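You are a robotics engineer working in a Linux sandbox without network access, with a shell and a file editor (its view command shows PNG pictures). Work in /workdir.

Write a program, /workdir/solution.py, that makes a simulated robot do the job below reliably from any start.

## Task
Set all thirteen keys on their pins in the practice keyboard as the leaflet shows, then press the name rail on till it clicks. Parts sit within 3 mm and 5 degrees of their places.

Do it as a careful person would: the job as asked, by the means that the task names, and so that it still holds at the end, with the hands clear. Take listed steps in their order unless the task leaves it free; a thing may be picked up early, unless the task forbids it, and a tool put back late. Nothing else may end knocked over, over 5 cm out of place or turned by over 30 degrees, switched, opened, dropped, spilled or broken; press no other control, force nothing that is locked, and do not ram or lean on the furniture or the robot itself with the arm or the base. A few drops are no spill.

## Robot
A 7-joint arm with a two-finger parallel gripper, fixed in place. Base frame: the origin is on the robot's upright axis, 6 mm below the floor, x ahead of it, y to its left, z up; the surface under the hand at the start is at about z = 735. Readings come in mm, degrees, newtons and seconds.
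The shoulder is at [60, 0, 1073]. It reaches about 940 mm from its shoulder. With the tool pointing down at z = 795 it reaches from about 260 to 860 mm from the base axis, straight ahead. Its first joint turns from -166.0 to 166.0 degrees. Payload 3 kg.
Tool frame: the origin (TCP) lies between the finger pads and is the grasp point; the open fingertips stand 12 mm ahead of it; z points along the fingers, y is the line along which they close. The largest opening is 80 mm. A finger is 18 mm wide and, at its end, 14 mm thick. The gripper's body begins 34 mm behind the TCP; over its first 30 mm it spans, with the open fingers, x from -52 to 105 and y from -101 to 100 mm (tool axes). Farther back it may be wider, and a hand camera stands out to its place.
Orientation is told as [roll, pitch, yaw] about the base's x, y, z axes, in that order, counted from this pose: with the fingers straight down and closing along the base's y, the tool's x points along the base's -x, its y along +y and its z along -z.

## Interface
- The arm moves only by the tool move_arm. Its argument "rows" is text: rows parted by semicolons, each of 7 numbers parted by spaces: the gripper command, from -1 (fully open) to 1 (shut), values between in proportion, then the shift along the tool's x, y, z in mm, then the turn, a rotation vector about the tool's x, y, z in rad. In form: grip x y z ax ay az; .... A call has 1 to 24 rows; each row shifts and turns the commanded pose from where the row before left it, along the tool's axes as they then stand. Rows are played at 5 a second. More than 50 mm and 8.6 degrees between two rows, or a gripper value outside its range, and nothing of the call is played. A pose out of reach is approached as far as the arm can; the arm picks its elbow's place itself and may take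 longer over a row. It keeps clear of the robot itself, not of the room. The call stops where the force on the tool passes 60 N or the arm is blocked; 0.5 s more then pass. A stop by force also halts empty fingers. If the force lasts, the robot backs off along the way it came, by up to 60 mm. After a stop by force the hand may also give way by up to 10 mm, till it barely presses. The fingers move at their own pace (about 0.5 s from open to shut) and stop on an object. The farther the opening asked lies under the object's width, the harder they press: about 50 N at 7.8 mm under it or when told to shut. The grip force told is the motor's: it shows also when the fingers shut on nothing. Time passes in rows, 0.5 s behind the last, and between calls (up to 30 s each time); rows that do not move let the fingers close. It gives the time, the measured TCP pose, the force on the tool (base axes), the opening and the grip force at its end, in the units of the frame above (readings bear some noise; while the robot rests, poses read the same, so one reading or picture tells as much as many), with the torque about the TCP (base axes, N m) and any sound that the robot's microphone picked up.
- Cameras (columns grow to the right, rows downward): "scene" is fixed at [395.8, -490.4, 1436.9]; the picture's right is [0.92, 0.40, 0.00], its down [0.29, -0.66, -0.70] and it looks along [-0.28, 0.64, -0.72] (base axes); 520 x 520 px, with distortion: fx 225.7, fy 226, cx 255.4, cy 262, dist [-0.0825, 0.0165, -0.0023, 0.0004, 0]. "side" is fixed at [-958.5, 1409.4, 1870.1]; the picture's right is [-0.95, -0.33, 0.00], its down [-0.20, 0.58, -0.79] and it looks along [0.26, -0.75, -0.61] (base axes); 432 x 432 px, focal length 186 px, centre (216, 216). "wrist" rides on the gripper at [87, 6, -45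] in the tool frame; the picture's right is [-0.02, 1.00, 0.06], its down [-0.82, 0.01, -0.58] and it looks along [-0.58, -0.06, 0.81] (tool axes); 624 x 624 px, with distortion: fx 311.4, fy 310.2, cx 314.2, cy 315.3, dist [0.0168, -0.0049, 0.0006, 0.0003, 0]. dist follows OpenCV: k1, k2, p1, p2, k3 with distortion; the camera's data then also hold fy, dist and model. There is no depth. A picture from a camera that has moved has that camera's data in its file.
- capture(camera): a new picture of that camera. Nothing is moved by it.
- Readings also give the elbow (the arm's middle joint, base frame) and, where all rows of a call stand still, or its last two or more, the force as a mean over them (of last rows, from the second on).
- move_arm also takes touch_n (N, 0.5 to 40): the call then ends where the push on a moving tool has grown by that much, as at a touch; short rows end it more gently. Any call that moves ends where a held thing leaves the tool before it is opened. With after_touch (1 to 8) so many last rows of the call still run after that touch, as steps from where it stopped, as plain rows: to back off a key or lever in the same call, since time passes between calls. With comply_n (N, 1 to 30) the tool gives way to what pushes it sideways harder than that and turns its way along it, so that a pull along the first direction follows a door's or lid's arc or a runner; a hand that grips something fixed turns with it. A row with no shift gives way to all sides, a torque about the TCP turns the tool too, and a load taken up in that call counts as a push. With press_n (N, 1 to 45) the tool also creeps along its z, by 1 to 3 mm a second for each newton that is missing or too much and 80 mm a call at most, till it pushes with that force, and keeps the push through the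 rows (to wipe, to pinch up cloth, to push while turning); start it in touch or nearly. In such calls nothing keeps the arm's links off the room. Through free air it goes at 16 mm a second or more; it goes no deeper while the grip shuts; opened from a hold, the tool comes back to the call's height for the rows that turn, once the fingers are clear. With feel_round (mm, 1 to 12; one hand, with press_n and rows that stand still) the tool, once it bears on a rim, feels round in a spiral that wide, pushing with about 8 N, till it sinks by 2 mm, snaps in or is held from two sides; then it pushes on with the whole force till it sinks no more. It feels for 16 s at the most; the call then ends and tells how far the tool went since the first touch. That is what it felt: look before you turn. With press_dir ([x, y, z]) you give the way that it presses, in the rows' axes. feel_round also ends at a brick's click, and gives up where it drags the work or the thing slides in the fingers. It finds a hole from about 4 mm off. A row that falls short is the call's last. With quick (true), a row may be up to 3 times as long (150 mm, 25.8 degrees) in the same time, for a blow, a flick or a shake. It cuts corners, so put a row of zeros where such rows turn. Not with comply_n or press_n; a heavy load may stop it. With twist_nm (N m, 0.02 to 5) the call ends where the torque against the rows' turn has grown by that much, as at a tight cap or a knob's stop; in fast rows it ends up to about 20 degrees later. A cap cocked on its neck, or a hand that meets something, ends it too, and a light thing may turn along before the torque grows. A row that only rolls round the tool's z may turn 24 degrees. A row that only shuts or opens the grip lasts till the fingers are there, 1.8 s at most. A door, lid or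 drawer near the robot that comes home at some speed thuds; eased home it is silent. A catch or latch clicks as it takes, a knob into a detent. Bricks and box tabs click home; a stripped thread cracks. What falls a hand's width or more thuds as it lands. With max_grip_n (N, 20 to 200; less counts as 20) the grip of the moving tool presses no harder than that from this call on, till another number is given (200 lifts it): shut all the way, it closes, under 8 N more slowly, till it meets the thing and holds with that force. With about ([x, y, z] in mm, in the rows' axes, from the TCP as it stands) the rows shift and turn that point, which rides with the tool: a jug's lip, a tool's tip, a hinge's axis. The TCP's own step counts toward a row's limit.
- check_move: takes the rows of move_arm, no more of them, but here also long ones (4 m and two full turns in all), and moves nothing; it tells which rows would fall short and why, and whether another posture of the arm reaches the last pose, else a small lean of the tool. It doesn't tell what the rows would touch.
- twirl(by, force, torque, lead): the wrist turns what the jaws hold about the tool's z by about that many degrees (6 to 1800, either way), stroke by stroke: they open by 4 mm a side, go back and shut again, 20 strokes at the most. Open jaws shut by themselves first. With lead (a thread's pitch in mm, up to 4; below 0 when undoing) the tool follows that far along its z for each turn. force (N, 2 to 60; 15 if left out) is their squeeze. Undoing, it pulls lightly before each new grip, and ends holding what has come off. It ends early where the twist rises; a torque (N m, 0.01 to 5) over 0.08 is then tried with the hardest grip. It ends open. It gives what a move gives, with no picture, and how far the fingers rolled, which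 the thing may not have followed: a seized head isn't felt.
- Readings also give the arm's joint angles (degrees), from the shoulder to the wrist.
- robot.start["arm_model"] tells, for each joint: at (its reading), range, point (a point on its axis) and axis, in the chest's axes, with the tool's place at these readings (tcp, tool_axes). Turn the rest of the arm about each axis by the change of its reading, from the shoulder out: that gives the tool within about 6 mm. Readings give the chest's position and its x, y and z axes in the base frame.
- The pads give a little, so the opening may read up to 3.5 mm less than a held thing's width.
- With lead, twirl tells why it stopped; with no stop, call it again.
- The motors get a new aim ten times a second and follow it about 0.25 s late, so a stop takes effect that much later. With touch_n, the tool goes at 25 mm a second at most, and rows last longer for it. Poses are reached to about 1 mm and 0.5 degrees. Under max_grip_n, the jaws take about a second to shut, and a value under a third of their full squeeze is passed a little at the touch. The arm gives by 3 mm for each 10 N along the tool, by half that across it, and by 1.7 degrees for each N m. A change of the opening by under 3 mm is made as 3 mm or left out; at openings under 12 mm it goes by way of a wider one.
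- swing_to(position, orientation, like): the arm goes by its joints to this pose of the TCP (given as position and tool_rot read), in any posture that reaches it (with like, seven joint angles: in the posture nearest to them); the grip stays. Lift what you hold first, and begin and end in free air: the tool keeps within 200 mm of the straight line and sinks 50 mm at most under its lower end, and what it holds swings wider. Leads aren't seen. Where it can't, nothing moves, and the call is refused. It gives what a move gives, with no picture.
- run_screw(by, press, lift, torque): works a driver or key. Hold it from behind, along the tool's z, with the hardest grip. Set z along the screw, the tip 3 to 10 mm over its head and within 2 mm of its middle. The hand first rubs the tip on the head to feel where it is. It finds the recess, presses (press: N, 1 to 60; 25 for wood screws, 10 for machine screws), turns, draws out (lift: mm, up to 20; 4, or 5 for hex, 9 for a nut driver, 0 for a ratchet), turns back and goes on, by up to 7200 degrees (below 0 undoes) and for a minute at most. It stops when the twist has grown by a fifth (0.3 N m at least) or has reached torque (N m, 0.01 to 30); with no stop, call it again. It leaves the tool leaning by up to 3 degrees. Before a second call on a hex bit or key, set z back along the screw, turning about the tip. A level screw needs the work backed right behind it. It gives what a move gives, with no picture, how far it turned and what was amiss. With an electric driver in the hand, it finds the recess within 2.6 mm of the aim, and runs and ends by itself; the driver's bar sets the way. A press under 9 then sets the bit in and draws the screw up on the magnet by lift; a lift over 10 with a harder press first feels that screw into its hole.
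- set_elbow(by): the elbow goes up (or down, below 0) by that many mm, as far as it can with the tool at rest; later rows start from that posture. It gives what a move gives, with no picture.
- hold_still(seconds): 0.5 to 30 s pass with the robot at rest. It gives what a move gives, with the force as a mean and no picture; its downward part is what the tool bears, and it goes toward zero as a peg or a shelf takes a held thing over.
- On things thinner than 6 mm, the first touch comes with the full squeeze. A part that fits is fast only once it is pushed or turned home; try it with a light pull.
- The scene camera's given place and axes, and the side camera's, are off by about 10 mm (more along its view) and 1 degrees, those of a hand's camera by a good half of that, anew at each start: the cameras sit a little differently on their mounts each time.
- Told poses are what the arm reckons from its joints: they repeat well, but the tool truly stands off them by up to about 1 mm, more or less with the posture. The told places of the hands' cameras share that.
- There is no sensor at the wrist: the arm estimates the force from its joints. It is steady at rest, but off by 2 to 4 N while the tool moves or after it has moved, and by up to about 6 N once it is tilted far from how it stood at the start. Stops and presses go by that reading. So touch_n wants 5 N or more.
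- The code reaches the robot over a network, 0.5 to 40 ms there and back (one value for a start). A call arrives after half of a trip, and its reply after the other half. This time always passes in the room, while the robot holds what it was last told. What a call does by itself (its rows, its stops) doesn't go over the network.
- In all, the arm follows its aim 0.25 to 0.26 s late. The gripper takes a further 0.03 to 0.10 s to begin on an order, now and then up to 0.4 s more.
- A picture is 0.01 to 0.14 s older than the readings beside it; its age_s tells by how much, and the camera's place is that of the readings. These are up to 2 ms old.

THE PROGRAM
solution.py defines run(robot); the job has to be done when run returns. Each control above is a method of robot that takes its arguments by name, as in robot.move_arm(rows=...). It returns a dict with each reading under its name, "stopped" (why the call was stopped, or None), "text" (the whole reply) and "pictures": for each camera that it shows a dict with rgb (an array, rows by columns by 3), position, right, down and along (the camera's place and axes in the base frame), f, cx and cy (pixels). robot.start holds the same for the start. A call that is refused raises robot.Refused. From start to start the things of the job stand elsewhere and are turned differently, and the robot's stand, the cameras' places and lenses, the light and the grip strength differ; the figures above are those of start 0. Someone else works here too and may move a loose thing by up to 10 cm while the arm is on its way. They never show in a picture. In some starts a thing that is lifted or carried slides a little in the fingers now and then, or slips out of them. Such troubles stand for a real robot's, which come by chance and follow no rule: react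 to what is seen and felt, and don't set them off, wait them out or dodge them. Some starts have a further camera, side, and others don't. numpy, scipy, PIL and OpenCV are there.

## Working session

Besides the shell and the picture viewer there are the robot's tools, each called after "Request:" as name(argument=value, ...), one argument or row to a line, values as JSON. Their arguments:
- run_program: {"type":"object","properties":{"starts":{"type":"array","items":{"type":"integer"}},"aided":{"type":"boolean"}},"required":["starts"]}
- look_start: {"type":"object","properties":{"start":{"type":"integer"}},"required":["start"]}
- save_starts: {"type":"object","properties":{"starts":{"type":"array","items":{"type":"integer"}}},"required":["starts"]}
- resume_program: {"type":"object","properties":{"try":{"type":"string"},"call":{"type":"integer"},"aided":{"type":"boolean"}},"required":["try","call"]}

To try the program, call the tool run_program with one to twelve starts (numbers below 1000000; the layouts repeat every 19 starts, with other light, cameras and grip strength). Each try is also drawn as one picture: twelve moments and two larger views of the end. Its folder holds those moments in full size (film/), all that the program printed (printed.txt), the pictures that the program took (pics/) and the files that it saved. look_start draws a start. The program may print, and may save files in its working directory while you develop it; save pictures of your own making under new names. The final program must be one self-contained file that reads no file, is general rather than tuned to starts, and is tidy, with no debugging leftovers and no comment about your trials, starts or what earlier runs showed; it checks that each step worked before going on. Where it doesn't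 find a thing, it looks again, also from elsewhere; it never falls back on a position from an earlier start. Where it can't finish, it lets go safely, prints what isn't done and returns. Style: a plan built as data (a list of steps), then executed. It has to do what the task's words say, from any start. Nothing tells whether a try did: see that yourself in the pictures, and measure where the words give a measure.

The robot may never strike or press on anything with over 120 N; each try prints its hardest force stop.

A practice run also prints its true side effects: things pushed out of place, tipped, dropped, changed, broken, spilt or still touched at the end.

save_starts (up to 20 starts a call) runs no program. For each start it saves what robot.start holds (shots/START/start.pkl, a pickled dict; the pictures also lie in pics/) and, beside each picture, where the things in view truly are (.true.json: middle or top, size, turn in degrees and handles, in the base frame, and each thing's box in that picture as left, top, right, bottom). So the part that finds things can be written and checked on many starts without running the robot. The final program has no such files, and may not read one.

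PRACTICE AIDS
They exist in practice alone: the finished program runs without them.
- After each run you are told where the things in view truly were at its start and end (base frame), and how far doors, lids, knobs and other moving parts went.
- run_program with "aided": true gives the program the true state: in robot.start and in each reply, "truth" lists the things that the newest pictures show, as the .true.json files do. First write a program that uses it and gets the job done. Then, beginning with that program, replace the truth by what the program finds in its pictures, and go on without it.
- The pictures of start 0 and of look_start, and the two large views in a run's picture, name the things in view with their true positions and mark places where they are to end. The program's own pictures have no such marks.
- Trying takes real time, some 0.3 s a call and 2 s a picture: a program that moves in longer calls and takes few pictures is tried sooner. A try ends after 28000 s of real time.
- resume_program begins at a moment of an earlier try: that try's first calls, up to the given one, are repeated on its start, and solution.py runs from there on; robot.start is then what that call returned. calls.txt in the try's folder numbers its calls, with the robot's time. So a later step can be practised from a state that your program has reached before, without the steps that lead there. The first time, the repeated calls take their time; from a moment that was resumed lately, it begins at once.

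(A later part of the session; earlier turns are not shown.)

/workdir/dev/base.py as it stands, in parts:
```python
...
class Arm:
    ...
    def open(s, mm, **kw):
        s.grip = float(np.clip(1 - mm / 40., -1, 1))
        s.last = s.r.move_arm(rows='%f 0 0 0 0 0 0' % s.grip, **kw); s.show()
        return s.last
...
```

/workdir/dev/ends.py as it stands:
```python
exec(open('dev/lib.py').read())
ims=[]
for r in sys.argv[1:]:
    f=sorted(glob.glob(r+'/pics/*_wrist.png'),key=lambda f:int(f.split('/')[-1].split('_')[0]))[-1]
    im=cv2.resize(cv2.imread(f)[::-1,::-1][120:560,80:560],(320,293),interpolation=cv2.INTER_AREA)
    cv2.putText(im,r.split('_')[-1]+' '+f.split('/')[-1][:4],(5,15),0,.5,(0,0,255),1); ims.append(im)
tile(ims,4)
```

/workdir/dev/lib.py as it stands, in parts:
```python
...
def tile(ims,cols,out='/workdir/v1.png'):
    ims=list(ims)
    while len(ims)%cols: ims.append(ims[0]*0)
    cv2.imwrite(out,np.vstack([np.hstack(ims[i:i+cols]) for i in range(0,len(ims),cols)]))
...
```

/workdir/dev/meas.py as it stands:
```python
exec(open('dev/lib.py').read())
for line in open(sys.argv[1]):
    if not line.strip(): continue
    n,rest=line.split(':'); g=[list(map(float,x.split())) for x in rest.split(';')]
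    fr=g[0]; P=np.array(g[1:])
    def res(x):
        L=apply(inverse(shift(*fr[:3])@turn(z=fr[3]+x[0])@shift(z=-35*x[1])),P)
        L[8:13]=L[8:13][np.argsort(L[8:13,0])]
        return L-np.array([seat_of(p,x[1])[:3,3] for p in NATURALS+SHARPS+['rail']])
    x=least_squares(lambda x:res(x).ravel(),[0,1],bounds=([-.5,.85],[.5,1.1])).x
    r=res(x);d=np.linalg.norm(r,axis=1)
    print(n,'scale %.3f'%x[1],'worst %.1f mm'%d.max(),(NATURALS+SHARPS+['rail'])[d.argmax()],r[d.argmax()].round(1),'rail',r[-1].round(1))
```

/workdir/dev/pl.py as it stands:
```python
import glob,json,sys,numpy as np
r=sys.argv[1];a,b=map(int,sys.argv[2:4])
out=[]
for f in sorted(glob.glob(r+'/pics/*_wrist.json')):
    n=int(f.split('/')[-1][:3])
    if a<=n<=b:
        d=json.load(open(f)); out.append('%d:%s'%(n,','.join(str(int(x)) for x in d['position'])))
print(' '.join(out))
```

Request:
run_program(
  starts=[217,218,219,220,221,222,223,224,225,226,73310,664021],
)

```text
start 217: the program ran to its end; ended at 1055 s after 647 calls; force stops 0; side effects: none; picture: runs/032_start217/film.png
truly, at the start (base frame, mm): key frame middle [397.0, 537.0, 761.0], turned -42.0 degrees; red dot key middle [573.0, 336.0, 739.0], turned -48.0 degrees; orange dot key middle [204.0, 743.0, 739.0], turned -48.0 degrees; yellow dot key middle [503.0, 393.0, 739.0], turned 131.0 degrees; green dot key middle [302.0, 634.0, 739.0], turned -46.0 degrees; teal dot key middle [664.0, 236.0, 739.0], turned -48.0 degrees; blue dot key middle [606.0, 300.0, 739.0], turned -48.0 degrees; purple dot key middle [145.0, 809.0, 739.0], turned -48.0 degrees; wide red dot key middle [235.0, 709.0, 739.0], turned -48.0 degrees; sharp key middle [267.0, 657.0, 745.0], turned 128.0 degrees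; sharp key middle [532.0, 361.0, 745.0], turned 129.0 degrees; sharp key middle [175.0, 777.0, 745.0], turned -48.0 degrees; sharp key middle [635.0, 269.0, 745.0], turned -48.0 degrees; sharp key middle [177.0, 491.0, 745.0], turned -153.0 degrees; name rail middle [537.0, 147.0, 739.0], turned -38.0 degrees; keyboard project board middle [380.0, 500.0, 724.0], turned -48.0 degrees
truly, at the end (base frame, mm): key frame middle [397.0, 537.0, 761.0], turned -42.0 degrees; red dot key middle [343.0, 592.0, 767.0], turned -42.0 degrees; orange dot key middle [359.0, 577.0, 767.0], turned -42.0 degrees; yellow dot key middle [375.0, 562.0, 767.0], turned -42.0 degrees; green dot key middle [392.0, 548.0, 767.0], turned -42.0 degrees; teal dot key middle [408.0, 533.0, 767.0], turned -42.0 degrees; blue dot key middle [424.0, 518.0, 767.0], turned -42.0 degrees; purple dot key middle [441.0, 504.0, 767.0], turned -42.0 degrees; wide red dot key middle [457.0, 489.0, 767.0], turned -42.0 degrees; sharp key middle [365.0, 603.0, 773.0], turned -42.0 degrees; sharp key middle [413.0, 560.0, 773.0], turned -42.0 degrees; sharp key middle [385.0, 585.0, 773.0], turned -42.0 degrees; sharp key middle [432.0, 543.0, 773.0], turned -42.0 degrees; sharp key middle [450.0, 526.0, 773.0], turned -42.0 degrees; name rail middle [425.0, 568.0, 794.0], turned 138.0 degrees; keyboard project board middle [380.0, 500.0, 724.0], turned -48.0 degrees
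high C: the arm stopped: stopped in row 3: the held thing left the tool; the commanded pose is now the measured one
A sharp: the arm stopped: stopped in row 11: the held thing left the tool; the commanded pose is now the measured one

start 218: the program ran to its end; ended at 802 s after 480 calls; force stops 0; side effects: none; picture: runs/032_start218/film.png
truly, at the start (base frame, mm): key frame middle [541.0, 66.0, 771.0], turned -103.0 degrees; red dot key middle [500.0, -180.0, 748.0], turned -98.0 degrees; orange dot key middle [576.0, 373.0, 748.0], turned -98.0 degrees; yellow dot key middle [515.0, -99.0, 748.0], turned 77.0 degrees; green dot key middle [564.0, 221.0, 748.0], turned 81.0 degrees; teal dot key middle [486.0, -382.0, 745.0], turned -112.0 degrees; blue dot key middle [493.0, -229.0, 748.0], turned -98.0 degrees; purple dot key middle [542.0, 546.0, 740.0], turned -93.0 degrees; wide red dot key middle [569.0, 326.0, 748.0], turned -98.0 degrees; sharp key middle [552.0, 267.0, 754.0], turned 81.0 degrees; sharp key middle [493.0, -133.0, 754.0], turned 82.0 degrees; sharp key middle [583.0, 418.0, 754.0], turned -98.0 degrees; sharp key middle [488.0, -272.0, 754.0], turned -98.0 degrees; sharp key middle [403.0, 221.0, 754.0], turned -9.0 degrees; name rail middle [349.0, -149.0, 751.0], turned 90.0 degrees; keyboard project board middle [500.0, 78.0, 734.0], turned -98.0 degrees
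truly, at the end (base frame, mm): key frame middle [541.0, 66.0, 771.0], turned -103.0 degrees; red dot key middle [563.0, 141.0, 777.0], turned -103.0 degrees; orange dot key middle [559.0, 119.0, 777.0], turned -103.0 degrees; yellow dot key middle [553.0, 98.0, 777.0], turned -103.0 degrees; green dot key middle [549.0, 76.0, 777.0], turned -103.0 degrees; teal dot key middle [543.0, 53.0, 777.0], turned -103.0 degrees; blue dot key middle [538.0, 31.0, 777.0], turned -103.0 degrees; purple dot key middle [533.0, 10.0, 777.0], turned -103.0 degrees; wide red dot key middle [528.0, -13.0, 777.0], turned -103.0 degrees; sharp key middle [580.0, 101.0, 783.0], turned -103.0 degrees; sharp key middle [565.0, 37.0, 783.0], turned -103.0 degrees; sharp key middle [585.0, 127.0, 783.0], turned -103.0 degrees; sharp key middle [571.0, 62.0, 783.0], turned -103.0 degrees; sharp key middle [559.0, 12.0, 783.0], turned -103.0 degrees; name rail middle [582.0, 56.0, 805.0], turned -103.0 degrees; keyboard project board middle [501.0, 77.0, 734.0], turned -98.0 degrees

start 219: the program ran to its end; ended at 1372 s after 819 calls; force stops 0; side effects: none; picture: runs/032_start219/film.png
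truly, at the start (base frame, mm): key frame middle [517.0, 322.0, 776.0], turned -70.0 degrees; red dot key middle [587.0, 60.0, 752.0], turned -77.0 degrees; orange dot key middle [460.0, 615.0, 752.0], turned -77.0 degrees; yellow dot key middle [550.0, 145.0, 752.0], turned 96.0 degrees; green dot key middle [494.0, 490.0, 752.0], turned 98.0 degrees; teal dot key middle [618.0, -77.0, 752.0], turned -77.0 degrees; blue dot key middle [598.0, 11.0, 752.0], turned -77.0 degrees; purple dot key middle [440.0, 705.0, 752.0], turned -77.0 degrees; wide red dot key middle [471.0, 568.0, 752.0], turned -77.0 degrees; sharp key middle [482.0, 523.0, 758.0], turned 103.0 degrees; sharp key middle [569.0, 116.0, 758.0], turned 95.0 degrees; sharp key middle [451.0, 661.0, 758.0], turned -77.0 degrees; sharp key middle [609.0, -32.0, 758.0], turned -77.0 degrees; sharp key middle [345.0, 289.0, 758.0], turned 18.0 degrees; name rail middle [443.0, -47.0, 752.0], turned 88.0 degrees; keyboard project board middle [496.0, 307.0, 737.0], turned -77.0 degrees
truly, at the end (base frame, mm): key frame middle [517.0, 322.0, 776.0], turned -70.0 degrees; red dot key middle [493.0, 400.0, 782.0], turned -70.0 degrees; orange dot key middle [502.0, 379.0, 782.0], turned -70.0 degrees; yellow dot key middle [510.0, 356.0, 782.0], turned -71.0 degrees; green dot key middle [517.0, 334.0, 782.0], turned -71.0 degrees; teal dot key middle [525.0, 312.0, 782.0], turned -70.0 degrees; blue dot key middle [533.0, 291.0, 782.0], turned -71.0 degrees; purple dot key middle [541.0, 269.0, 782.0], turned -70.0 degrees; wide red dot key middle [548.0, 247.0, 782.0], turned -71.0 degrees; sharp key middle [553.0, 310.0, 788.0], turned -70.0 degrees; sharp key middle [562.0, 285.0, 788.0], turned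 -70.0 degrees; sharp key middle [521.0, 400.0, 788.0], turned -70.0 degrees; sharp key middle [530.0, 374.0, 788.0], turned -71.0 degrees; sharp key middle [544.0, 335.0, 788.0], turned -70.0 degrees; name rail middle [558.0, 337.0, 811.0], turned -70.0 degrees; keyboard project board middle [496.0, 307.0, 737.0], turned -77.0 degrees
C: the arm stopped: stopped in row 1: the held thing left the tool; the commanded pose is now the measured one
G: the arm stopped: stopped in row 4: the held thing left the tool; the commanded pose is now the measured one
C sharp: the arm stopped: stopped in row 12: the held thing left the tool; the commanded pose is now the measured one
C sharp: no way to take hold of sharp
C sharp: the arm stopped: stopped in row 3: the held thing left the tool; the commanded pose is now the measured one

start 220: the program ran to its end; ended at 916 s after 564 calls; force stops 0; side effects: none; picture: runs/032_start220/film.png
truly, at the start (base frame, mm): key frame middle [368.0, 406.0, 773.0], turned -63.0 degrees; red dot key middle [486.0, 192.0, 750.0], turned -60.0 degrees; orange dot key middle [260.0, 554.0, 750.0], turned -55.0 degrees; yellow dot key middle [419.0, 260.0, 750.0], turned 114.0 degrees; green dot key middle [194.0, 692.0, 750.0], turned 120.0 degrees; teal dot key middle [557.0, 69.0, 750.0], turned -60.0 degrees; blue dot key middle [511.0, 148.0, 750.0], turned -60.0 degrees; purple dot key middle [149.0, 770.0, 750.0], turned -60.0 degrees; wide red dot key middle [220.0, 648.0, 750.0], turned -60.0 degrees; sharp key middle [244.0, 608.0, 756.0], turned -60.0 degrees; sharp key middle [449.0, 241.0, 756.0], turned 110.0 degrees; sharp key middle [173.0, 731.0, 756.0], turned -60.0 degrees; sharp key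 middle [535.0, 110.0, 756.0], turned -60.0 degrees; sharp key middle [195.0, 308.0, 756.0], turned 25.0 degrees; name rail middle [346.0, 91.0, 750.0], turned -47.0 degrees
truly, at the end (base frame, mm): key frame middle [368.0, 406.0, 773.0], turned -63.0 degrees; red dot key middle [337.0, 477.0, 778.0], turned -64.0 degrees; orange dot key middle [347.0, 458.0, 778.0], turned -63.0 degrees; yellow dot key middle [357.0, 437.0, 778.0], turned -64.0 degrees; green dot key middle [367.0, 418.0, 778.0], turned -64.0 degrees; teal dot key middle [377.0, 398.0, 778.0], turned -64.0 degrees; blue dot key middle [387.0, 379.0, 778.0], turned -63.0 degrees; purple dot key middle [397.0, 359.0, 778.0], turned -63.0 degrees; wide red dot key middle [407.0, 339.0, 778.0], turned -64.0 degrees; sharp key middle [363.0, 480.0, 784.0], turned -64.0 degrees; sharp key middle [374.0, 456.0, 784.0], turned -63.0 degrees; sharp key middle [404.0, 400.0, 784.0], turned -63.0 degrees; sharp key middle [392.0, 422.0, 784.0], turned -64.0 degrees; sharp key middle [415.0, 377.0, 784.0], turned -63.0 degrees; name rail middle [405.0, 425.0, 806.0], turned -63.0 degrees; keyboard project board middle [323.0, 402.0, 736.0], turned -60.0 degrees

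start 221: the program ran to its end; ended at 1039 s after 633 calls; force stops 0; side effects: none; picture: runs/032_start221/film.png
truly, at the start (base frame, mm): key frame middle [302.0, 413.0, 779.0], turned -56.0 degrees; red dot key middle [480.0, 219.0, 755.0], turned -52.0 degrees; orange dot key middle [143.0, 651.0, 755.0], turned -52.0 degrees; yellow dot key middle [425.0, 288.0, 755.0], turned 128.0 degrees; green dot key middle [245.0, 550.0, 755.0], turned 120.0 degrees; teal dot key middle [623.0, 2.0, 747.0], turned -28.0 degrees; blue dot key middle [509.0, 181.0, 755.0], turned -52.0 degrees; purple dot key middle [89.0, 720.0, 755.0], turned -52.0 degrees; wide red dot key middle [171.0, 614.0, 755.0], turned -52.0 degrees; sharp key middle [197.0, 564.0, 761.0], turned 119.0 degrees; sharp key middle [462.0, 262.0, 761.0], turned 133.0 degrees; sharp key middle [116.0, 686.0, 761.0], turned -52.0 degrees; sharp key middle [536.0, 148.0, 761.0], turned -52.0 degrees; sharp key middle [188.0, 280.0, 761.0], turned 26.0 degrees; name rail middle [357.0, 112.0, 758.0], turned 125.0 degrees; keyboard project board middle [298.0, 395.0, 740.0], turned -52.0 degrees
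truly, at the end (base frame, mm): key frame middle [302.0, 413.0, 779.0], turned -56.0 degrees; red dot key middle [262.0, 482.0, 784.0], turned -56.0 degrees; orange dot key middle [274.0, 463.0, 784.0], turned -56.0 degrees; yellow dot key middle [287.0, 444.0, 784.0], turned -56.0 degrees; green dot key middle [300.0, 425.0, 784.0], turned -56.0 degrees; teal dot key middle [313.0, 407.0, 784.0], turned -56.0 degrees; blue dot key middle [325.0, 388.0, 784.0], turned -56.0 degrees; purple dot key middle [338.0, 369.0, 784.0], turned -56.0 degrees; wide red dot key middle [351.0, 350.0, 784.0], turned -56.0 degrees; sharp key middle [287.0, 488.0, 790.0], turned -56.0 degrees; sharp key middle [339.0, 410.0, 790.0], turned -56.0 degrees; sharp key middle [302.0, 465.0, 790.0], turned -56.0 degrees; sharp key middle [325.0, 433.0, 790.0], turned -56.0 degrees; sharp key middle [354.0, 389.0, 790.0], turned -56.0 degrees; name rail middle [338.0, 437.0, 813.0], turned 124.0 degrees; keyboard project board middle [298.0, 395.0, 740.0], turned -52.0 degrees
A: A is no longer where it was
A sharp: A sharp does not go onto its pins

start 222: the program ran to its end; ended at 997 s after 624 calls; force stops 0; side effects: none; picture: runs/032_start222/film.png
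truly, at the start (base frame, mm): key frame middle [527.0, 354.0, 769.0], turned -66.0 degrees; red dot key middle [596.0, 101.0, 745.0], turned -78.0 degrees; orange dot key middle [472.0, 662.0, 745.0], turned -78.0 degrees; yellow dot key middle [607.0, 52.0, 745.0], turned -77.0 degrees; green dot key middle [433.0, 45.0, 745.0], turned 13.0 degrees; teal dot key middle [627.0, -37.0, 745.0], turned -78.0 degrees; blue dot key middle [585.0, 194.0, 745.0], turned -73.0 degrees; purple dot key middle [452.0, 752.0, 745.0], turned -78.0 degrees; wide red dot key middle [482.0, 614.0, 745.0], turned -78.0 degrees; sharp key middle [493.0, 569.0, 751.0], turned 102.0 degrees; sharp key middle [595.0, 158.0, 751.0], turned 107.0 degrees; sharp key middle [463.0, 707.0, 751.0], turned -78.0 degrees; sharp key middle [618.0, 8.0, 751.0], turned -78.0 degrees; sharp key middle [364.0, 296.0, 751.0], turned 14.0 degrees; name rail middle [494.0, 530.0, 748.0], turned 14.0 degrees; keyboard project board middle [508.0, 350.0, 730.0], turned -78.0 degrees
truly, at the end (base frame, mm): key frame middle [527.0, 354.0, 769.0], turned -66.0 degrees; red dot key middle [498.0, 429.0, 775.0], turned -65.0 degrees; orange dot key middle [507.0, 408.0, 775.0], turned -66.0 degrees; yellow dot key middle [517.0, 387.0, 775.0], turned -66.0 degrees; green dot key middle [526.0, 366.0, 775.0], turned -66.0 degrees; teal dot key middle [536.0, 345.0, 775.0], turned -66.0 degrees; blue dot key middle [546.0, 324.0, 775.0], turned -66.0 degrees; purple dot key middle [555.0, 303.0, 775.0], turned -66.0 degrees; wide red dot key middle [565.0, 282.0, 775.0], turned -66.0 degrees; sharp key middle [575.0, 321.0, 781.0], turned -66.0 degrees; sharp key middle [525.0, 431.0, 781.0], turned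 -66.0 degrees; sharp key middle [553.0, 369.0, 781.0], turned -66.0 degrees; sharp key middle [537.0, 406.0, 781.0], turned -66.0 degrees; sharp key middle [564.0, 345.0, 781.0], turned -66.0 degrees; name rail middle [567.0, 372.0, 803.0], turned -66.0 degrees; keyboard project board middle [508.0, 350.0, 730.0], turned -78.0 degrees
rail: the arm stopped: stopped in row 4: the held thing left the tool; the commanded pose is now the measured one

start 223: the program ran to its end; ended at 852 s after 508 calls; force stops 0; side effects: none; picture: runs/032_start223/film.png
truly, at the start (base frame, mm): key frame middle [669.0, 22.0, 776.0], turned -98.0 degrees; red dot key middle [625.0, -221.0, 753.0], turned -98.0 degrees; orange dot key middle [703.0, 324.0, 753.0], turned -98.0 degrees; yellow dot key middle [671.0, 191.0, 753.0], turned 77.0 degrees; green dot key middle [636.0, -123.0, 753.0], turned -97.0 degrees; teal dot key middle [579.0, -436.0, 745.0], turned -90.0 degrees; blue dot key middle [618.0, -269.0, 753.0], turned -98.0 degrees; purple dot key middle [471.0, -206.0, 753.0], turned 8.0 degrees; wide red dot key middle [697.0, 278.0, 753.0], turned -98.0 degrees; sharp key middle [695.0, 222.0, 759.0], turned 80.0 degrees; sharp key middle [648.0, -173.0, 759.0], turned -93.0 degrees; sharp key middle [711.0, 368.0, 759.0], turned -98.0 degrees; sharp key middle [613.0, -311.0, 759.0], turned -98.0 degrees; sharp key middle [493.0, 68.0, 759.0], turned -11.0 degrees; name rail middle [557.0, 340.0, 756.0], turned 80.0 degrees
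truly, at the end (base frame, mm): key frame middle [670.0, 22.0, 776.0], turned -98.0 degrees; red dot key middle [685.0, 100.0, 782.0], turned -98.0 degrees; orange dot key middle [681.0, 77.0, 782.0], turned -98.0 degrees; yellow dot key middle [678.0, 55.0, 782.0], turned -98.0 degrees; green dot key middle [676.0, 32.0, 782.0], turned -98.0 degrees; teal dot key middle [672.0, 10.0, 782.0], turned -98.0 degrees; blue dot key middle [669.0, -12.0, 782.0], turned -98.0 degrees; purple dot key middle [666.0, -35.0, 782.0], turned -98.0 degrees; wide red dot key middle [663.0, -57.0, 782.0], turned -98.0 degrees; sharp key middle [704.0, 60.0, 788.0], turned -98.0 degrees; sharp key middle [708.0, 87.0, 788.0], turned -98.0 degrees; sharp key middle [696.0, -5.0, 788.0], turned -98.0 degrees; sharp key middle [699.0, 21.0, 788.0], turned -98.0 degrees; sharp key middle [692.0, -30.0, 788.0], turned -98.0 degrees; name rail middle [711.0, 16.0, 810.0], turned -98.0 degrees; keyboard project board middle [628.0, 33.0, 738.0], turned -98.0 degrees

start 224: the program ran to its end; ended at 819 s after 503 calls; force stops 0; side effects: none; picture: runs/032_start224/film.png
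truly, at the start (base frame, mm): key frame middle [499.0, 300.0, 783.0], turned -72.0 degrees; red dot key middle [573.0, 56.0, 759.0], turned -76.0 degrees; orange dot key middle [437.0, 587.0, 759.0], turned -76.0 degrees; yellow dot key middle [423.0, -4.0, 759.0], turned 12.0 degrees; green dot key middle [489.0, 451.0, 759.0], turned -77.0 degrees; teal dot key middle [659.0, -143.0, 750.0], turned -82.0 degrees; blue dot key middle [585.0, 10.0, 759.0], turned -76.0 degrees; purple dot key middle [415.0, 672.0, 759.0], turned -76.0 degrees; wide red dot key middle [448.0, 542.0, 759.0], turned -76.0 degrees; sharp key middle [460.0, 486.0, 765.0], turned 99.0 degrees; sharp key middle [550.0, 109.0, 765.0], turned -76.0 degrees; sharp key middle [427.0, 630.0, 765.0], turned -76.0 degrees; sharp key middle [597.0, -32.0, 765.0], turned -76.0 degrees; sharp key middle [292.0, 319.0, 765.0], turned 14.0 degrees; name rail middle [555.0, 157.0, 762.0], turned -163.0 degrees; keyboard project board middle [477.0, 290.0, 744.0], turned -76.0 degrees
truly, at the end (base frame, mm): key frame middle [499.0, 300.0, 783.0], turned -72.0 degrees; red dot key middle [478.0, 379.0, 788.0], turned -72.0 degrees; orange dot key middle [485.0, 357.0, 788.0], turned -71.0 degrees; yellow dot key middle [493.0, 335.0, 788.0], turned -72.0 degrees; green dot key middle [500.0, 313.0, 788.0], turned -72.0 degrees; teal dot key middle [507.0, 290.0, 788.0], turned -72.0 degrees; blue dot key middle [515.0, 269.0, 788.0], turned -72.0 degrees; purple dot key middle [522.0, 247.0, 788.0], turned -72.0 degrees; wide red dot key middle [530.0, 224.0, 788.0], turned -71.0 degrees; sharp key middle [544.0, 262.0, 794.0], turned -72.0 degrees; sharp key middle [505.0, 378.0, 794.0],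 turned -71.0 degrees; sharp key middle [535.0, 288.0, 794.0], turned -72.0 degrees; sharp key middle [527.0, 313.0, 794.0], turned -72.0 degrees; sharp key middle [514.0, 352.0, 794.0], turned -72.0 degrees; name rail middle [541.0, 314.0, 817.0], turned 108.0 degrees; keyboard project board middle [477.0, 291.0, 744.0], turned -76.0 degrees

start 225: the program ran to its end; ended at 939 s after 581 calls; force stops 0; side effects: none; picture: runs/032_start225/film.png
truly, at the start (base frame, mm): key frame middle [311.0, 515.0, 780.0], turned -53.0 degrees; red dot key middle [479.0, 307.0, 756.0], turned -52.0 degrees; orange dot key middle [137.0, 752.0, 756.0], turned -52.0 degrees; yellow dot key middle [439.0, 384.0, 756.0], turned 125.0 degrees; green dot key middle [227.0, 657.0, 756.0], turned 119.0 degrees; teal dot key middle [563.0, 197.0, 756.0], turned -52.0 degrees; blue dot key middle [509.0, 267.0, 756.0], turned -52.0 degrees; purple dot key middle [81.0, 824.0, 756.0], turned -52.0 degrees; wide red dot key middle [166.0, 714.0, 756.0], turned -52.0 degrees; sharp key middle [194.0, 679.0, 762.0], turned 128.0 degrees; sharp key middle [450.0, 359.0, 762.0], turned 121.0 degrees; sharp key middle [109.0, 789.0, 762.0], turned -52.0 degrees; sharp key middle [537.0, 233.0, 762.0], turned -52.0 degrees; sharp key middle [193.0, 384.0, 762.0], turned 32.0 degrees; name rail middle [327.0, 185.0, 756.0], turned -44.0 degrees; keyboard project board middle [296.0, 490.0, 741.0], turned -52.0 degrees
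truly, at the end (base frame, mm): key frame middle [311.0, 515.0, 780.0], turned -53.0 degrees; red dot key middle [267.0, 582.0, 786.0], turned -53.0 degrees; orange dot key middle [280.0, 563.0, 786.0], turned -53.0 degrees; yellow dot key middle [293.0, 544.0, 786.0], turned -53.0 degrees; green dot key middle [307.0, 526.0, 786.0], turned -53.0 degrees; teal dot key middle [321.0, 508.0, 786.0], turned -53.0 degrees; blue dot key middle [336.0, 490.0, 786.0], turned -53.0 degrees; purple dot key middle [349.0, 471.0, 786.0], turned -53.0 degrees; wide red dot key middle [363.0, 453.0, 786.0], turned -53.0 degrees; sharp key middle [308.0, 567.0, 792.0], turned -53.0 degrees; sharp key middle [364.0, 493.0, 792.0], turned -53.0 degrees; sharp key middle [332.0, 535.0, 792.0], turned -53.0 degrees; sharp key middle [348.0, 514.0, 792.0], turned -53.0 degrees; sharp key middle [292.0, 589.0, 792.0], turned -53.0 degrees; name rail middle [346.0, 541.0, 815.0], turned -53.0 degrees; keyboard project board middle [296.0, 490.0, 741.0], turned -52.0 degrees
F: F is no longer where it was

start 226: the program ran to its end; ended at 911 s after 536 calls; force stops 0; side effects: none; picture: runs/032_start226/film.png
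truly, at the start (base frame, mm): key frame middle [362.0, 465.0, 768.0], turned -43.0 degrees; red dot key middle [523.0, 283.0, 745.0], turned -46.0 degrees; orange dot key middle [558.0, 246.0, 745.0], turned -46.0 degrees; yellow dot key middle [415.0, 175.0, 745.0], turned -121.0 degrees; green dot key middle [118.0, 708.0, 745.0], turned -46.0 degrees; teal dot key middle [622.0, 179.0, 745.0], turned -46.0 degrees; blue dot key middle [469.0, 360.0, 745.0], turned 137.0 degrees; purple dot key middle [53.0, 777.0, 745.0], turned -46.0 degrees; wide red dot key middle [153.0, 672.0, 745.0], turned -46.0 degrees; sharp key middle [203.0, 637.0, 751.0], turned -52.0 degrees; sharp key middle [480.0, 325.0, 751.0], turned 135.0 degrees; sharp key middle [86.0, 743.0, 751.0], turned -46.0 degrees; sharp key middle [591.0, 213.0, 751.0], turned -46.0 degrees; sharp key middle [192.0, 340.0, 751.0], turned 36.0 degrees; name rail middle [222.0, 584.0, 748.0], turned 45.0 degrees
truly, at the end (base frame, mm): key frame middle [362.0, 465.0, 768.0], turned -43.0 degrees; red dot key middle [308.0, 522.0, 774.0], turned -43.0 degrees; orange dot key middle [324.0, 507.0, 774.0], turned -43.0 degrees; yellow dot key middle [341.0, 491.0, 774.0], turned -43.0 degrees; green dot key middle [357.0, 476.0, 774.0], turned -43.0 degrees; teal dot key middle [374.0, 461.0, 774.0], turned -43.0 degrees; blue dot key middle [390.0, 445.0, 774.0], turned -43.0 degrees; purple dot key middle [406.0, 430.0, 774.0], turned -43.0 degrees; wide red dot key middle [423.0, 414.0, 774.0], turned -43.0 degrees; sharp key middle [351.0, 516.0, 779.0], turned -43.0 degrees; sharp key middle [399.0, 471.0, 779.0], turned -43.0 degrees; sharp key middle [331.0, 534.0, 779.0], turned -43.0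 degrees; sharp key middle [380.0, 489.0, 779.0], turned -43.0 degrees; sharp key middle [418.0, 454.0, 779.0], turned -43.0 degrees; name rail middle [391.0, 496.0, 802.0], turned -43.0 degrees; keyboard project board middle [314.0, 455.0, 730.0], turned -46.0 degrees

start 73310: the program ran to its end; ended at 1001 s after 594 calls; force stops 0; side effects: none; picture: runs/032_start73310/film.png
truly, at the start (base frame, mm): key frame middle [397.0, 537.0, 761.0], turned -42.0 degrees; red dot key middle [573.0, 336.0, 739.0], turned -48.0 degrees; orange dot key middle [204.0, 743.0, 739.0], turned -48.0 degrees; yellow dot key middle [503.0, 393.0, 739.0], turned 131.0 degrees; green dot key middle [302.0, 634.0, 739.0], turned -46.0 degrees; teal dot key middle [664.0, 236.0, 739.0], turned -48.0 degrees; blue dot key middle [606.0, 300.0, 739.0], turned -48.0 degrees; purple dot key middle [144.0, 809.0, 739.0], turned -48.0 degrees; wide red dot key middle [235.0, 709.0, 739.0], turned -48.0 degrees; sharp key middle [267.0, 657.0, 745.0], turned 128.0 degrees; sharp key middle [532.0, 362.0, 745.0], turned 129.0 degrees; sharp key middle [175.0, 777.0, 745.0], turned -48.0 degrees; sharp key middle [635.0, 269.0, 745.0], turned -48.0 degrees; sharp key middle [177.0, 491.0, 745.0], turned -153.0 degrees; name rail middle [537.0, 148.0, 739.0], turned -38.0 degrees; keyboard project board middle [380.0, 500.0, 724.0], turned -48.0 degrees
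truly, at the end (base frame, mm): key frame middle [397.0, 537.0, 761.0], turned -42.0 degrees; red dot key middle [342.0, 591.0, 767.0], turned -42.0 degrees; orange dot key middle [359.0, 577.0, 767.0], turned -42.0 degrees; yellow dot key middle [376.0, 562.0, 767.0], turned -42.0 degrees; green dot key middle [391.0, 547.0, 767.0], turned -42.0 degrees; teal dot key middle [409.0, 533.0, 767.0], turned -42.0 degrees; blue dot key middle [424.0, 518.0, 767.0], turned -42.0 degrees; purple dot key middle [441.0, 504.0, 767.0], turned -42.0 degrees; wide red dot key middle [457.0, 489.0, 767.0], turned -42.0 degrees; sharp key middle [414.0, 561.0, 773.0], turned -42.0 degrees; sharp key middle [366.0, 604.0, 773.0], turned -42.0 degrees; sharp key middle [433.0, 544.0, 773.0], turned -42.0 degrees; sharp key middle [385.0, 586.0, 773.0], turned -42.0 degrees; sharp key middle [451.0, 526.0, 773.0], turned -42.0 degrees; name rail middle [425.0, 568.0, 794.0], turned -42.0 degrees; keyboard project board middle [380.0, 500.0, 724.0], turned -48.0 degrees

start 664021: the program ran to its end; ended at 773 s after 479 calls; force stops 0; side effects: none; picture: runs/032_start664021/film.png
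truly, at the start (base frame, mm): key frame middle [541.0, 66.0, 771.0], turned -103.0 degrees; red dot key middle [500.0, -180.0, 748.0], turned -98.0 degrees; orange dot key middle [576.0, 373.0, 748.0], turned -98.0 degrees; yellow dot key middle [515.0, -99.0, 748.0], turned 77.0 degrees; green dot key middle [564.0, 221.0, 748.0], turned 81.0 degrees; teal dot key middle [486.0, -382.0, 745.0], turned -112.0 degrees; blue dot key middle [493.0, -229.0, 748.0], turned -98.0 degrees; purple dot key middle [542.0, 546.0, 740.0], turned -93.0 degrees; wide red dot key middle [569.0, 326.0, 748.0], turned -98.0 degrees; sharp key middle [552.0, 267.0, 754.0], turned 81.0 degrees; sharp key middle [493.0, -133.0, 754.0], turned 82.0 degrees; sharp key middle [583.0, 418.0, 754.0], turned -98.0 degrees; sharp key middle [488.0, -272.0, 754.0], turned -98.0 degrees; sharp key middle [403.0, 221.0, 754.0], turned -9.0 degrees; name rail middle [349.0, -149.0, 751.0], turned 90.0 degrees; keyboard project board middle [500.0, 78.0, 734.0], turned -98.0 degrees
truly, at the end (base frame, mm): key frame middle [541.0, 66.0, 771.0], turned -103.0 degrees; red dot key middle [563.0, 142.0, 777.0], turned -103.0 degrees; orange dot key middle [558.0, 120.0, 777.0], turned -103.0 degrees; yellow dot key middle [552.0, 98.0, 777.0], turned -103.0 degrees; green dot key middle [548.0, 76.0, 777.0], turned -103.0 degrees; teal dot key middle [543.0, 54.0, 777.0], turned -103.0 degrees; blue dot key middle [538.0, 32.0, 777.0], turned -103.0 degrees; purple dot key middle [533.0, 10.0, 777.0], turned -103.0 degrees; wide red dot key middle [528.0, -12.0, 777.0], turned -103.0 degrees; sharp key middle [585.0, 127.0, 783.0], turned -103.0 degrees; sharp key middle [570.0, 62.0,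 783.0], turned -103.0 degrees; sharp key middle [579.0, 101.0, 783.0], turned -103.0 degrees; sharp key middle [564.0, 37.0, 783.0], turned -103.0 degrees; sharp key middle [558.0, 12.0, 783.0], turned -103.0 degrees; name rail middle [582.0, 56.0, 805.0], turned 77.0 degrees; keyboard project board middle [501.0, 78.0, 734.0], turned -98.0 degrees
```

```bash
cd /workdir && cat > dev/end032.txt <<'E'
217: 397 537 761 -42; 343 592 767;359 577 767;375 562 767;392 548 767;408 533 767;424 518 767;441 504 767;457 489 767;365 603 773;413 560 773;385 585 773;432 543 773;450 526 773;425 568 794
218: 541 66 771 -103; 563 141 777;559 119 777;553 98 777;549 76 777;543 53 777;538 31 777;533 10 777;528 -13 777;580 101 783;565 37 783;585 127 783;571 62 783;559 12 783;582 56 805
219: 517 322 776 -70; 493 400 782;502 379 782;510 356 782;517 334 782;525 312 782;533 291 782;541 269 782;548 247 782;553 310 788;562 285 788;521 400 788;530 374 788;544 335 788;558 337 811
220: 368 406 773 -63; 337 477 778;347 458 778;357 437 778;367 418 778;377 398 778;387 379 778;397 359 778;407 339 778;363 480 784;374 456 784;404 400 784;392 422 784;415 377 784;405 425 806
221: 302 413 779 -56; 262 482 784;274 463 784;287 444 784;300 425 784;313 407 784;325 388 784;338 369 784;351 350 784;287 488 790;339 410 790;302 465 790;325 433 790;354 389 790;338 437 813
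222: 527 354 769 -66; 498 429 775;507 408 775;517 387 775;526 366 775;536 345 775;546 324 775;555 303 775;565 282 775;575 321 781;525 431 781;553 369 781;537 406 781;564 345 781;567 372 803
223: 670 22 776 -98; 685 100 782;681 77 782;678 55 782;676 32 782;672 10 782;669 -12 782;666 -35 782;663 -57 782;704 60 788;708 87 788;696 -5 788;699 21 788;692 -30 788;711 16 810
224: 499 300 783 -72; 478 379 788;485 357 788;493 335 788;500 313 788;507 290 788;515 269 788;522 247 788;530 224 788;544 262 794;505 378 794;535 288 794;527 313 794;514 352 794;541 314 817
225: 311 515 780 -53; 267 582 786;280 563 786;293 544 786;307 526 786;321 508 786;336 490 786;349 471 786;363 453 786;308 567 792;364 493 792;332 535 792;348 514 792;292 589 792;346 541 815
226: 362 465 768 -43; 308 522 774;324 507 774;341 491 774;357 476 774;374 461 774;390 445 774;406 430 774;423 414 774;351 516 779;399 471 779;331 534 779;380 489 779;418 454 779;391 496 802
73310: 397 537 761 -42; 342 591 767;359 577 767;376 562 767;391 547 767;409 533 767;424 518 767;441 504 767;457 489 767;414 561 773;366 604 773;433 544 773;385 586 773;451 526 773;425 568 794
664021: 541 66 771 -103; 563 142 777;558 120 777;552 98 777;548 76 777;543 54 777;538 32 777;533 10 777;528 -12 777;585 127 783;570 62 783;579 101 783;564 37 783;558 12 783;582 56 805
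E
python3 dev/meas.py dev/end032.txt; python3 dev/ends.py runs/032_*; cp v1.png v2.png
python3 - <<'E'
exec(open('/workdir/dev/lib.py').read())
tile([cv2.imread('runs/031_start212/pics/%03d_wrist.png'%n)[::-1,::-1] for n in (256,259)],2)
E
python3 dev/pl.py runs/032_start221 480 620
```

```text
217 scale 0.936 worst 1.6 mm rail [0.1 1.1 1.2] rail [0.1 1.1 1.2]
218 scale 0.966 worst 1.9 mm D [1.1 1.6 0.2] rail [0.4 0.2 1.1]
219 scale 0.993 worst 1.4 mm rail [-0.3  0.5  1.2] rail [-0.3  0.5  1.2]
220 scale 0.942 worst 1.4 mm D [-0.5  1.1 -0.7] rail [-0.2  0.6  1. ]
221 scale 0.971 worst 2.1 mm G [-0.3  1.9 -0.8] rail [0.3 1.  1. ]
222 scale 0.986 worst 1.2 mm D sharp [0.8 0.9 0.2] rail [0.  1.  0.5]
223 scale 0.963 worst 1.4 mm rail [ 0.3 -0.4  1.3] rail [ 0.3 -0.4  1.3]
224 scale 0.994 worst 1.8 mm A [-0.6  1.4 -1. ] rail [0.  1.  0.2]
225 scale 0.979 worst 2.0 mm rail [0.2 1.  1.7] rail [0.2 1.  1.7]
226 scale 0.964 worst 1.5 mm A sharp [-0.2  1.4 -0.6] rail [-0.   0.5  1.2]
73310 scale 0.941 worst 1.4 mm G [0.5 1.3 0.4] rail [0.1 0.8 1. ]
664021 scale 0.963 worst 1.4 mm rail [0.5 0.3 1.3] rail [0.5 0.3 1.3]
480:214,360,865 485:174,400,944 489:234,306,944 492:421,227,922 495:420,227,849 504:383,439,932 506:384,438,888 508:384,440,861 515:189,377,944 518:249,285,944 521:238,172,947 524:238,173,873 530:255,325,957 532:255,323,911 534:254,324,951 537:255,323,900 540:254,322,909 542:253,321,898 545:254,320,907 547:254,320,891 550:254,322,907 552:253,322,900 556:255,322,910 558:255,323,899 561:253,322,911 563:254,324,890 567:238,172,912 569:238,171,863 579:155,410,1009 586:23,296,1010 591:154,264,1010 594:130,128,1009 599:288,193,1010 604:239,173,947 607:239,173,873 613:255,325,957 616:254,323,910 618:254,323,888
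```

View /workdir/v2.png

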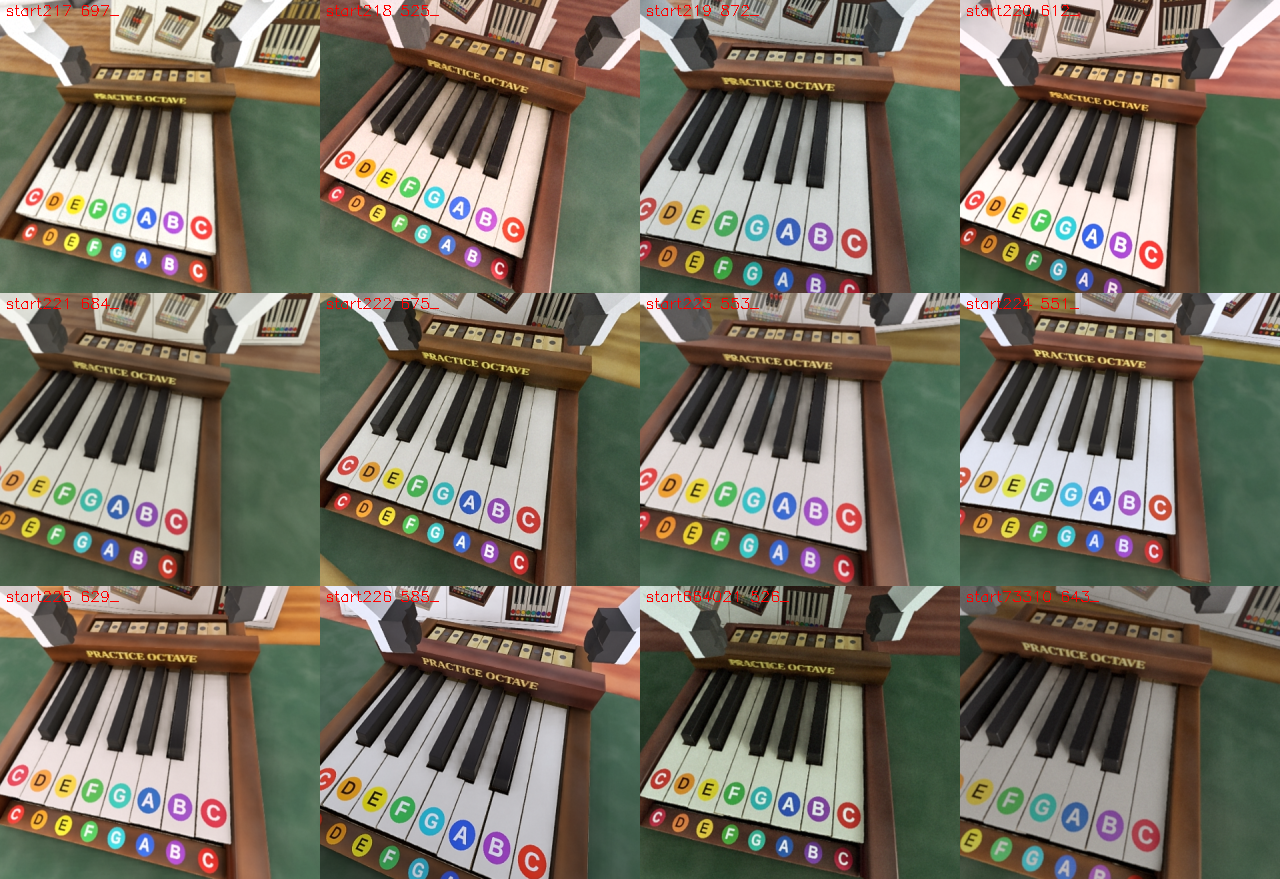

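View /workdir/v1.png

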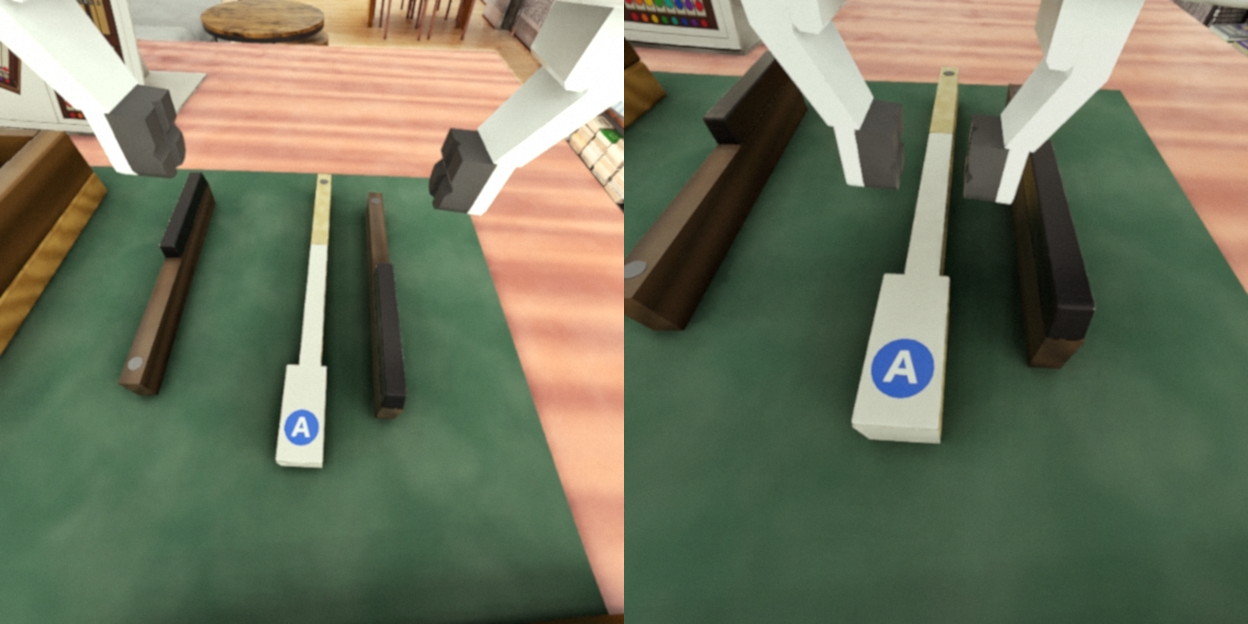

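```bash
cd /workdir && cmp solution.py dev/final_030.py && cmp solution.py runs/032_start664021/solution.py && cmp solution.py runs/031_start204/solution.py && echo "tested file = solution.py"; wc -l solution.py; grep -nE "open\(|pickle|imwrite|truth|print\(|TODO|debug|sleep" solution.py; grep -n "#" solution.py | grep -v -- "-----" | cut -c1-150; echo drops: $(cat runs/03[12]_*/printed.txt | grep -c "left the tool") in $(grep -l "left the tool" runs/03[12]_*/printed.txt | wc -l) tries; cat runs/03[12]_*/printed.txt | grep -v "left the tool"
python3 - <<'E'
import ast,re
s=open('/workdir/solution.py').read()
names=[n.name for n in ast.walk(ast.parse(s)) if isinstance(n,(ast.FunctionDef,ast.ClassDef))]
print('unused:',[n for n in names if len(re.findall(r'\b'+n+r'\b',s))<2 and n!='run'])
E
```

```text
tested file = solution.py
1831 solution.py
1776:                print(f"{place}: {setback}")
1829:            print(f"Stopped: {trouble}. Not done:", "; ".join(" ".join(step) for step in PLAN[number:]))
129:            if self.paints[box] == "cap":  # a cap flares towards its foot; the box is its top face
464:CERTAIN, SURE, LIKELY, POSSIBLE = 0.47, 0.42, 0.35, 0.25  # how well the pictures bear out a fit
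796:PLAY = np.array([0.8, 0.8, 0.5, 0.3, 0.3, 0.3])  # how far the tool wanders in the slack of the joints
811:        self.hub = self.aim[:3, 3]  # a place over the table with room all round
992:CALIBRATION_VIEWS = [  # the camera's place in the frame, the way it faces, the tool's pitch and roll
1235:# Seated keys leave no room for the fingers, so a key is held by its top and falls the last bit.
1239:Grip = collections.namedtuple("Grip", "T width depth cost")  # T is the tool's pose on the part
1373:        if place == "rail":  # it is held off its middle, so that the camera sees one end
1459:HOVER = 30.0  # above its seat, a part clears the keyboard at this height
1460:PIN_HEIGHT = 17.5  # and the pins at this one
1463:SEATED = (2, 2.8, 2.5, 2, 4, 1.5)  # limits for a part's misfit
1475:        self.move = self.held = None  # the move under way, and its part in the tool's frame
1478:    # ---- handling
1572:        balanced = stands(self.held.at(goal)) and self.held.name != "rail"  # finer than a picture can tell
1597:            self.bench.find_frame_again(height=340)  # the held part dips as the hand leans to look
1620:        unhindered = None  # the part on the tool before a descent on which nothing was felt
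1757:    # ---- steps
1817:# The leaflet's order: the naturals from the left, the two sharps, the three sharps, the rail.
drops: 14 in 9 tries
F: F has turned in the fingers
high C: high C is no longer where it was
E: E is no longer where it was
A: the hand met something beside A
B: B is no longer where it was
C sharp: no way to take hold of sharp
A: A is no longer where it was
A sharp: A sharp does not go onto its pins
F: F is no longer where it was
unused: []
```

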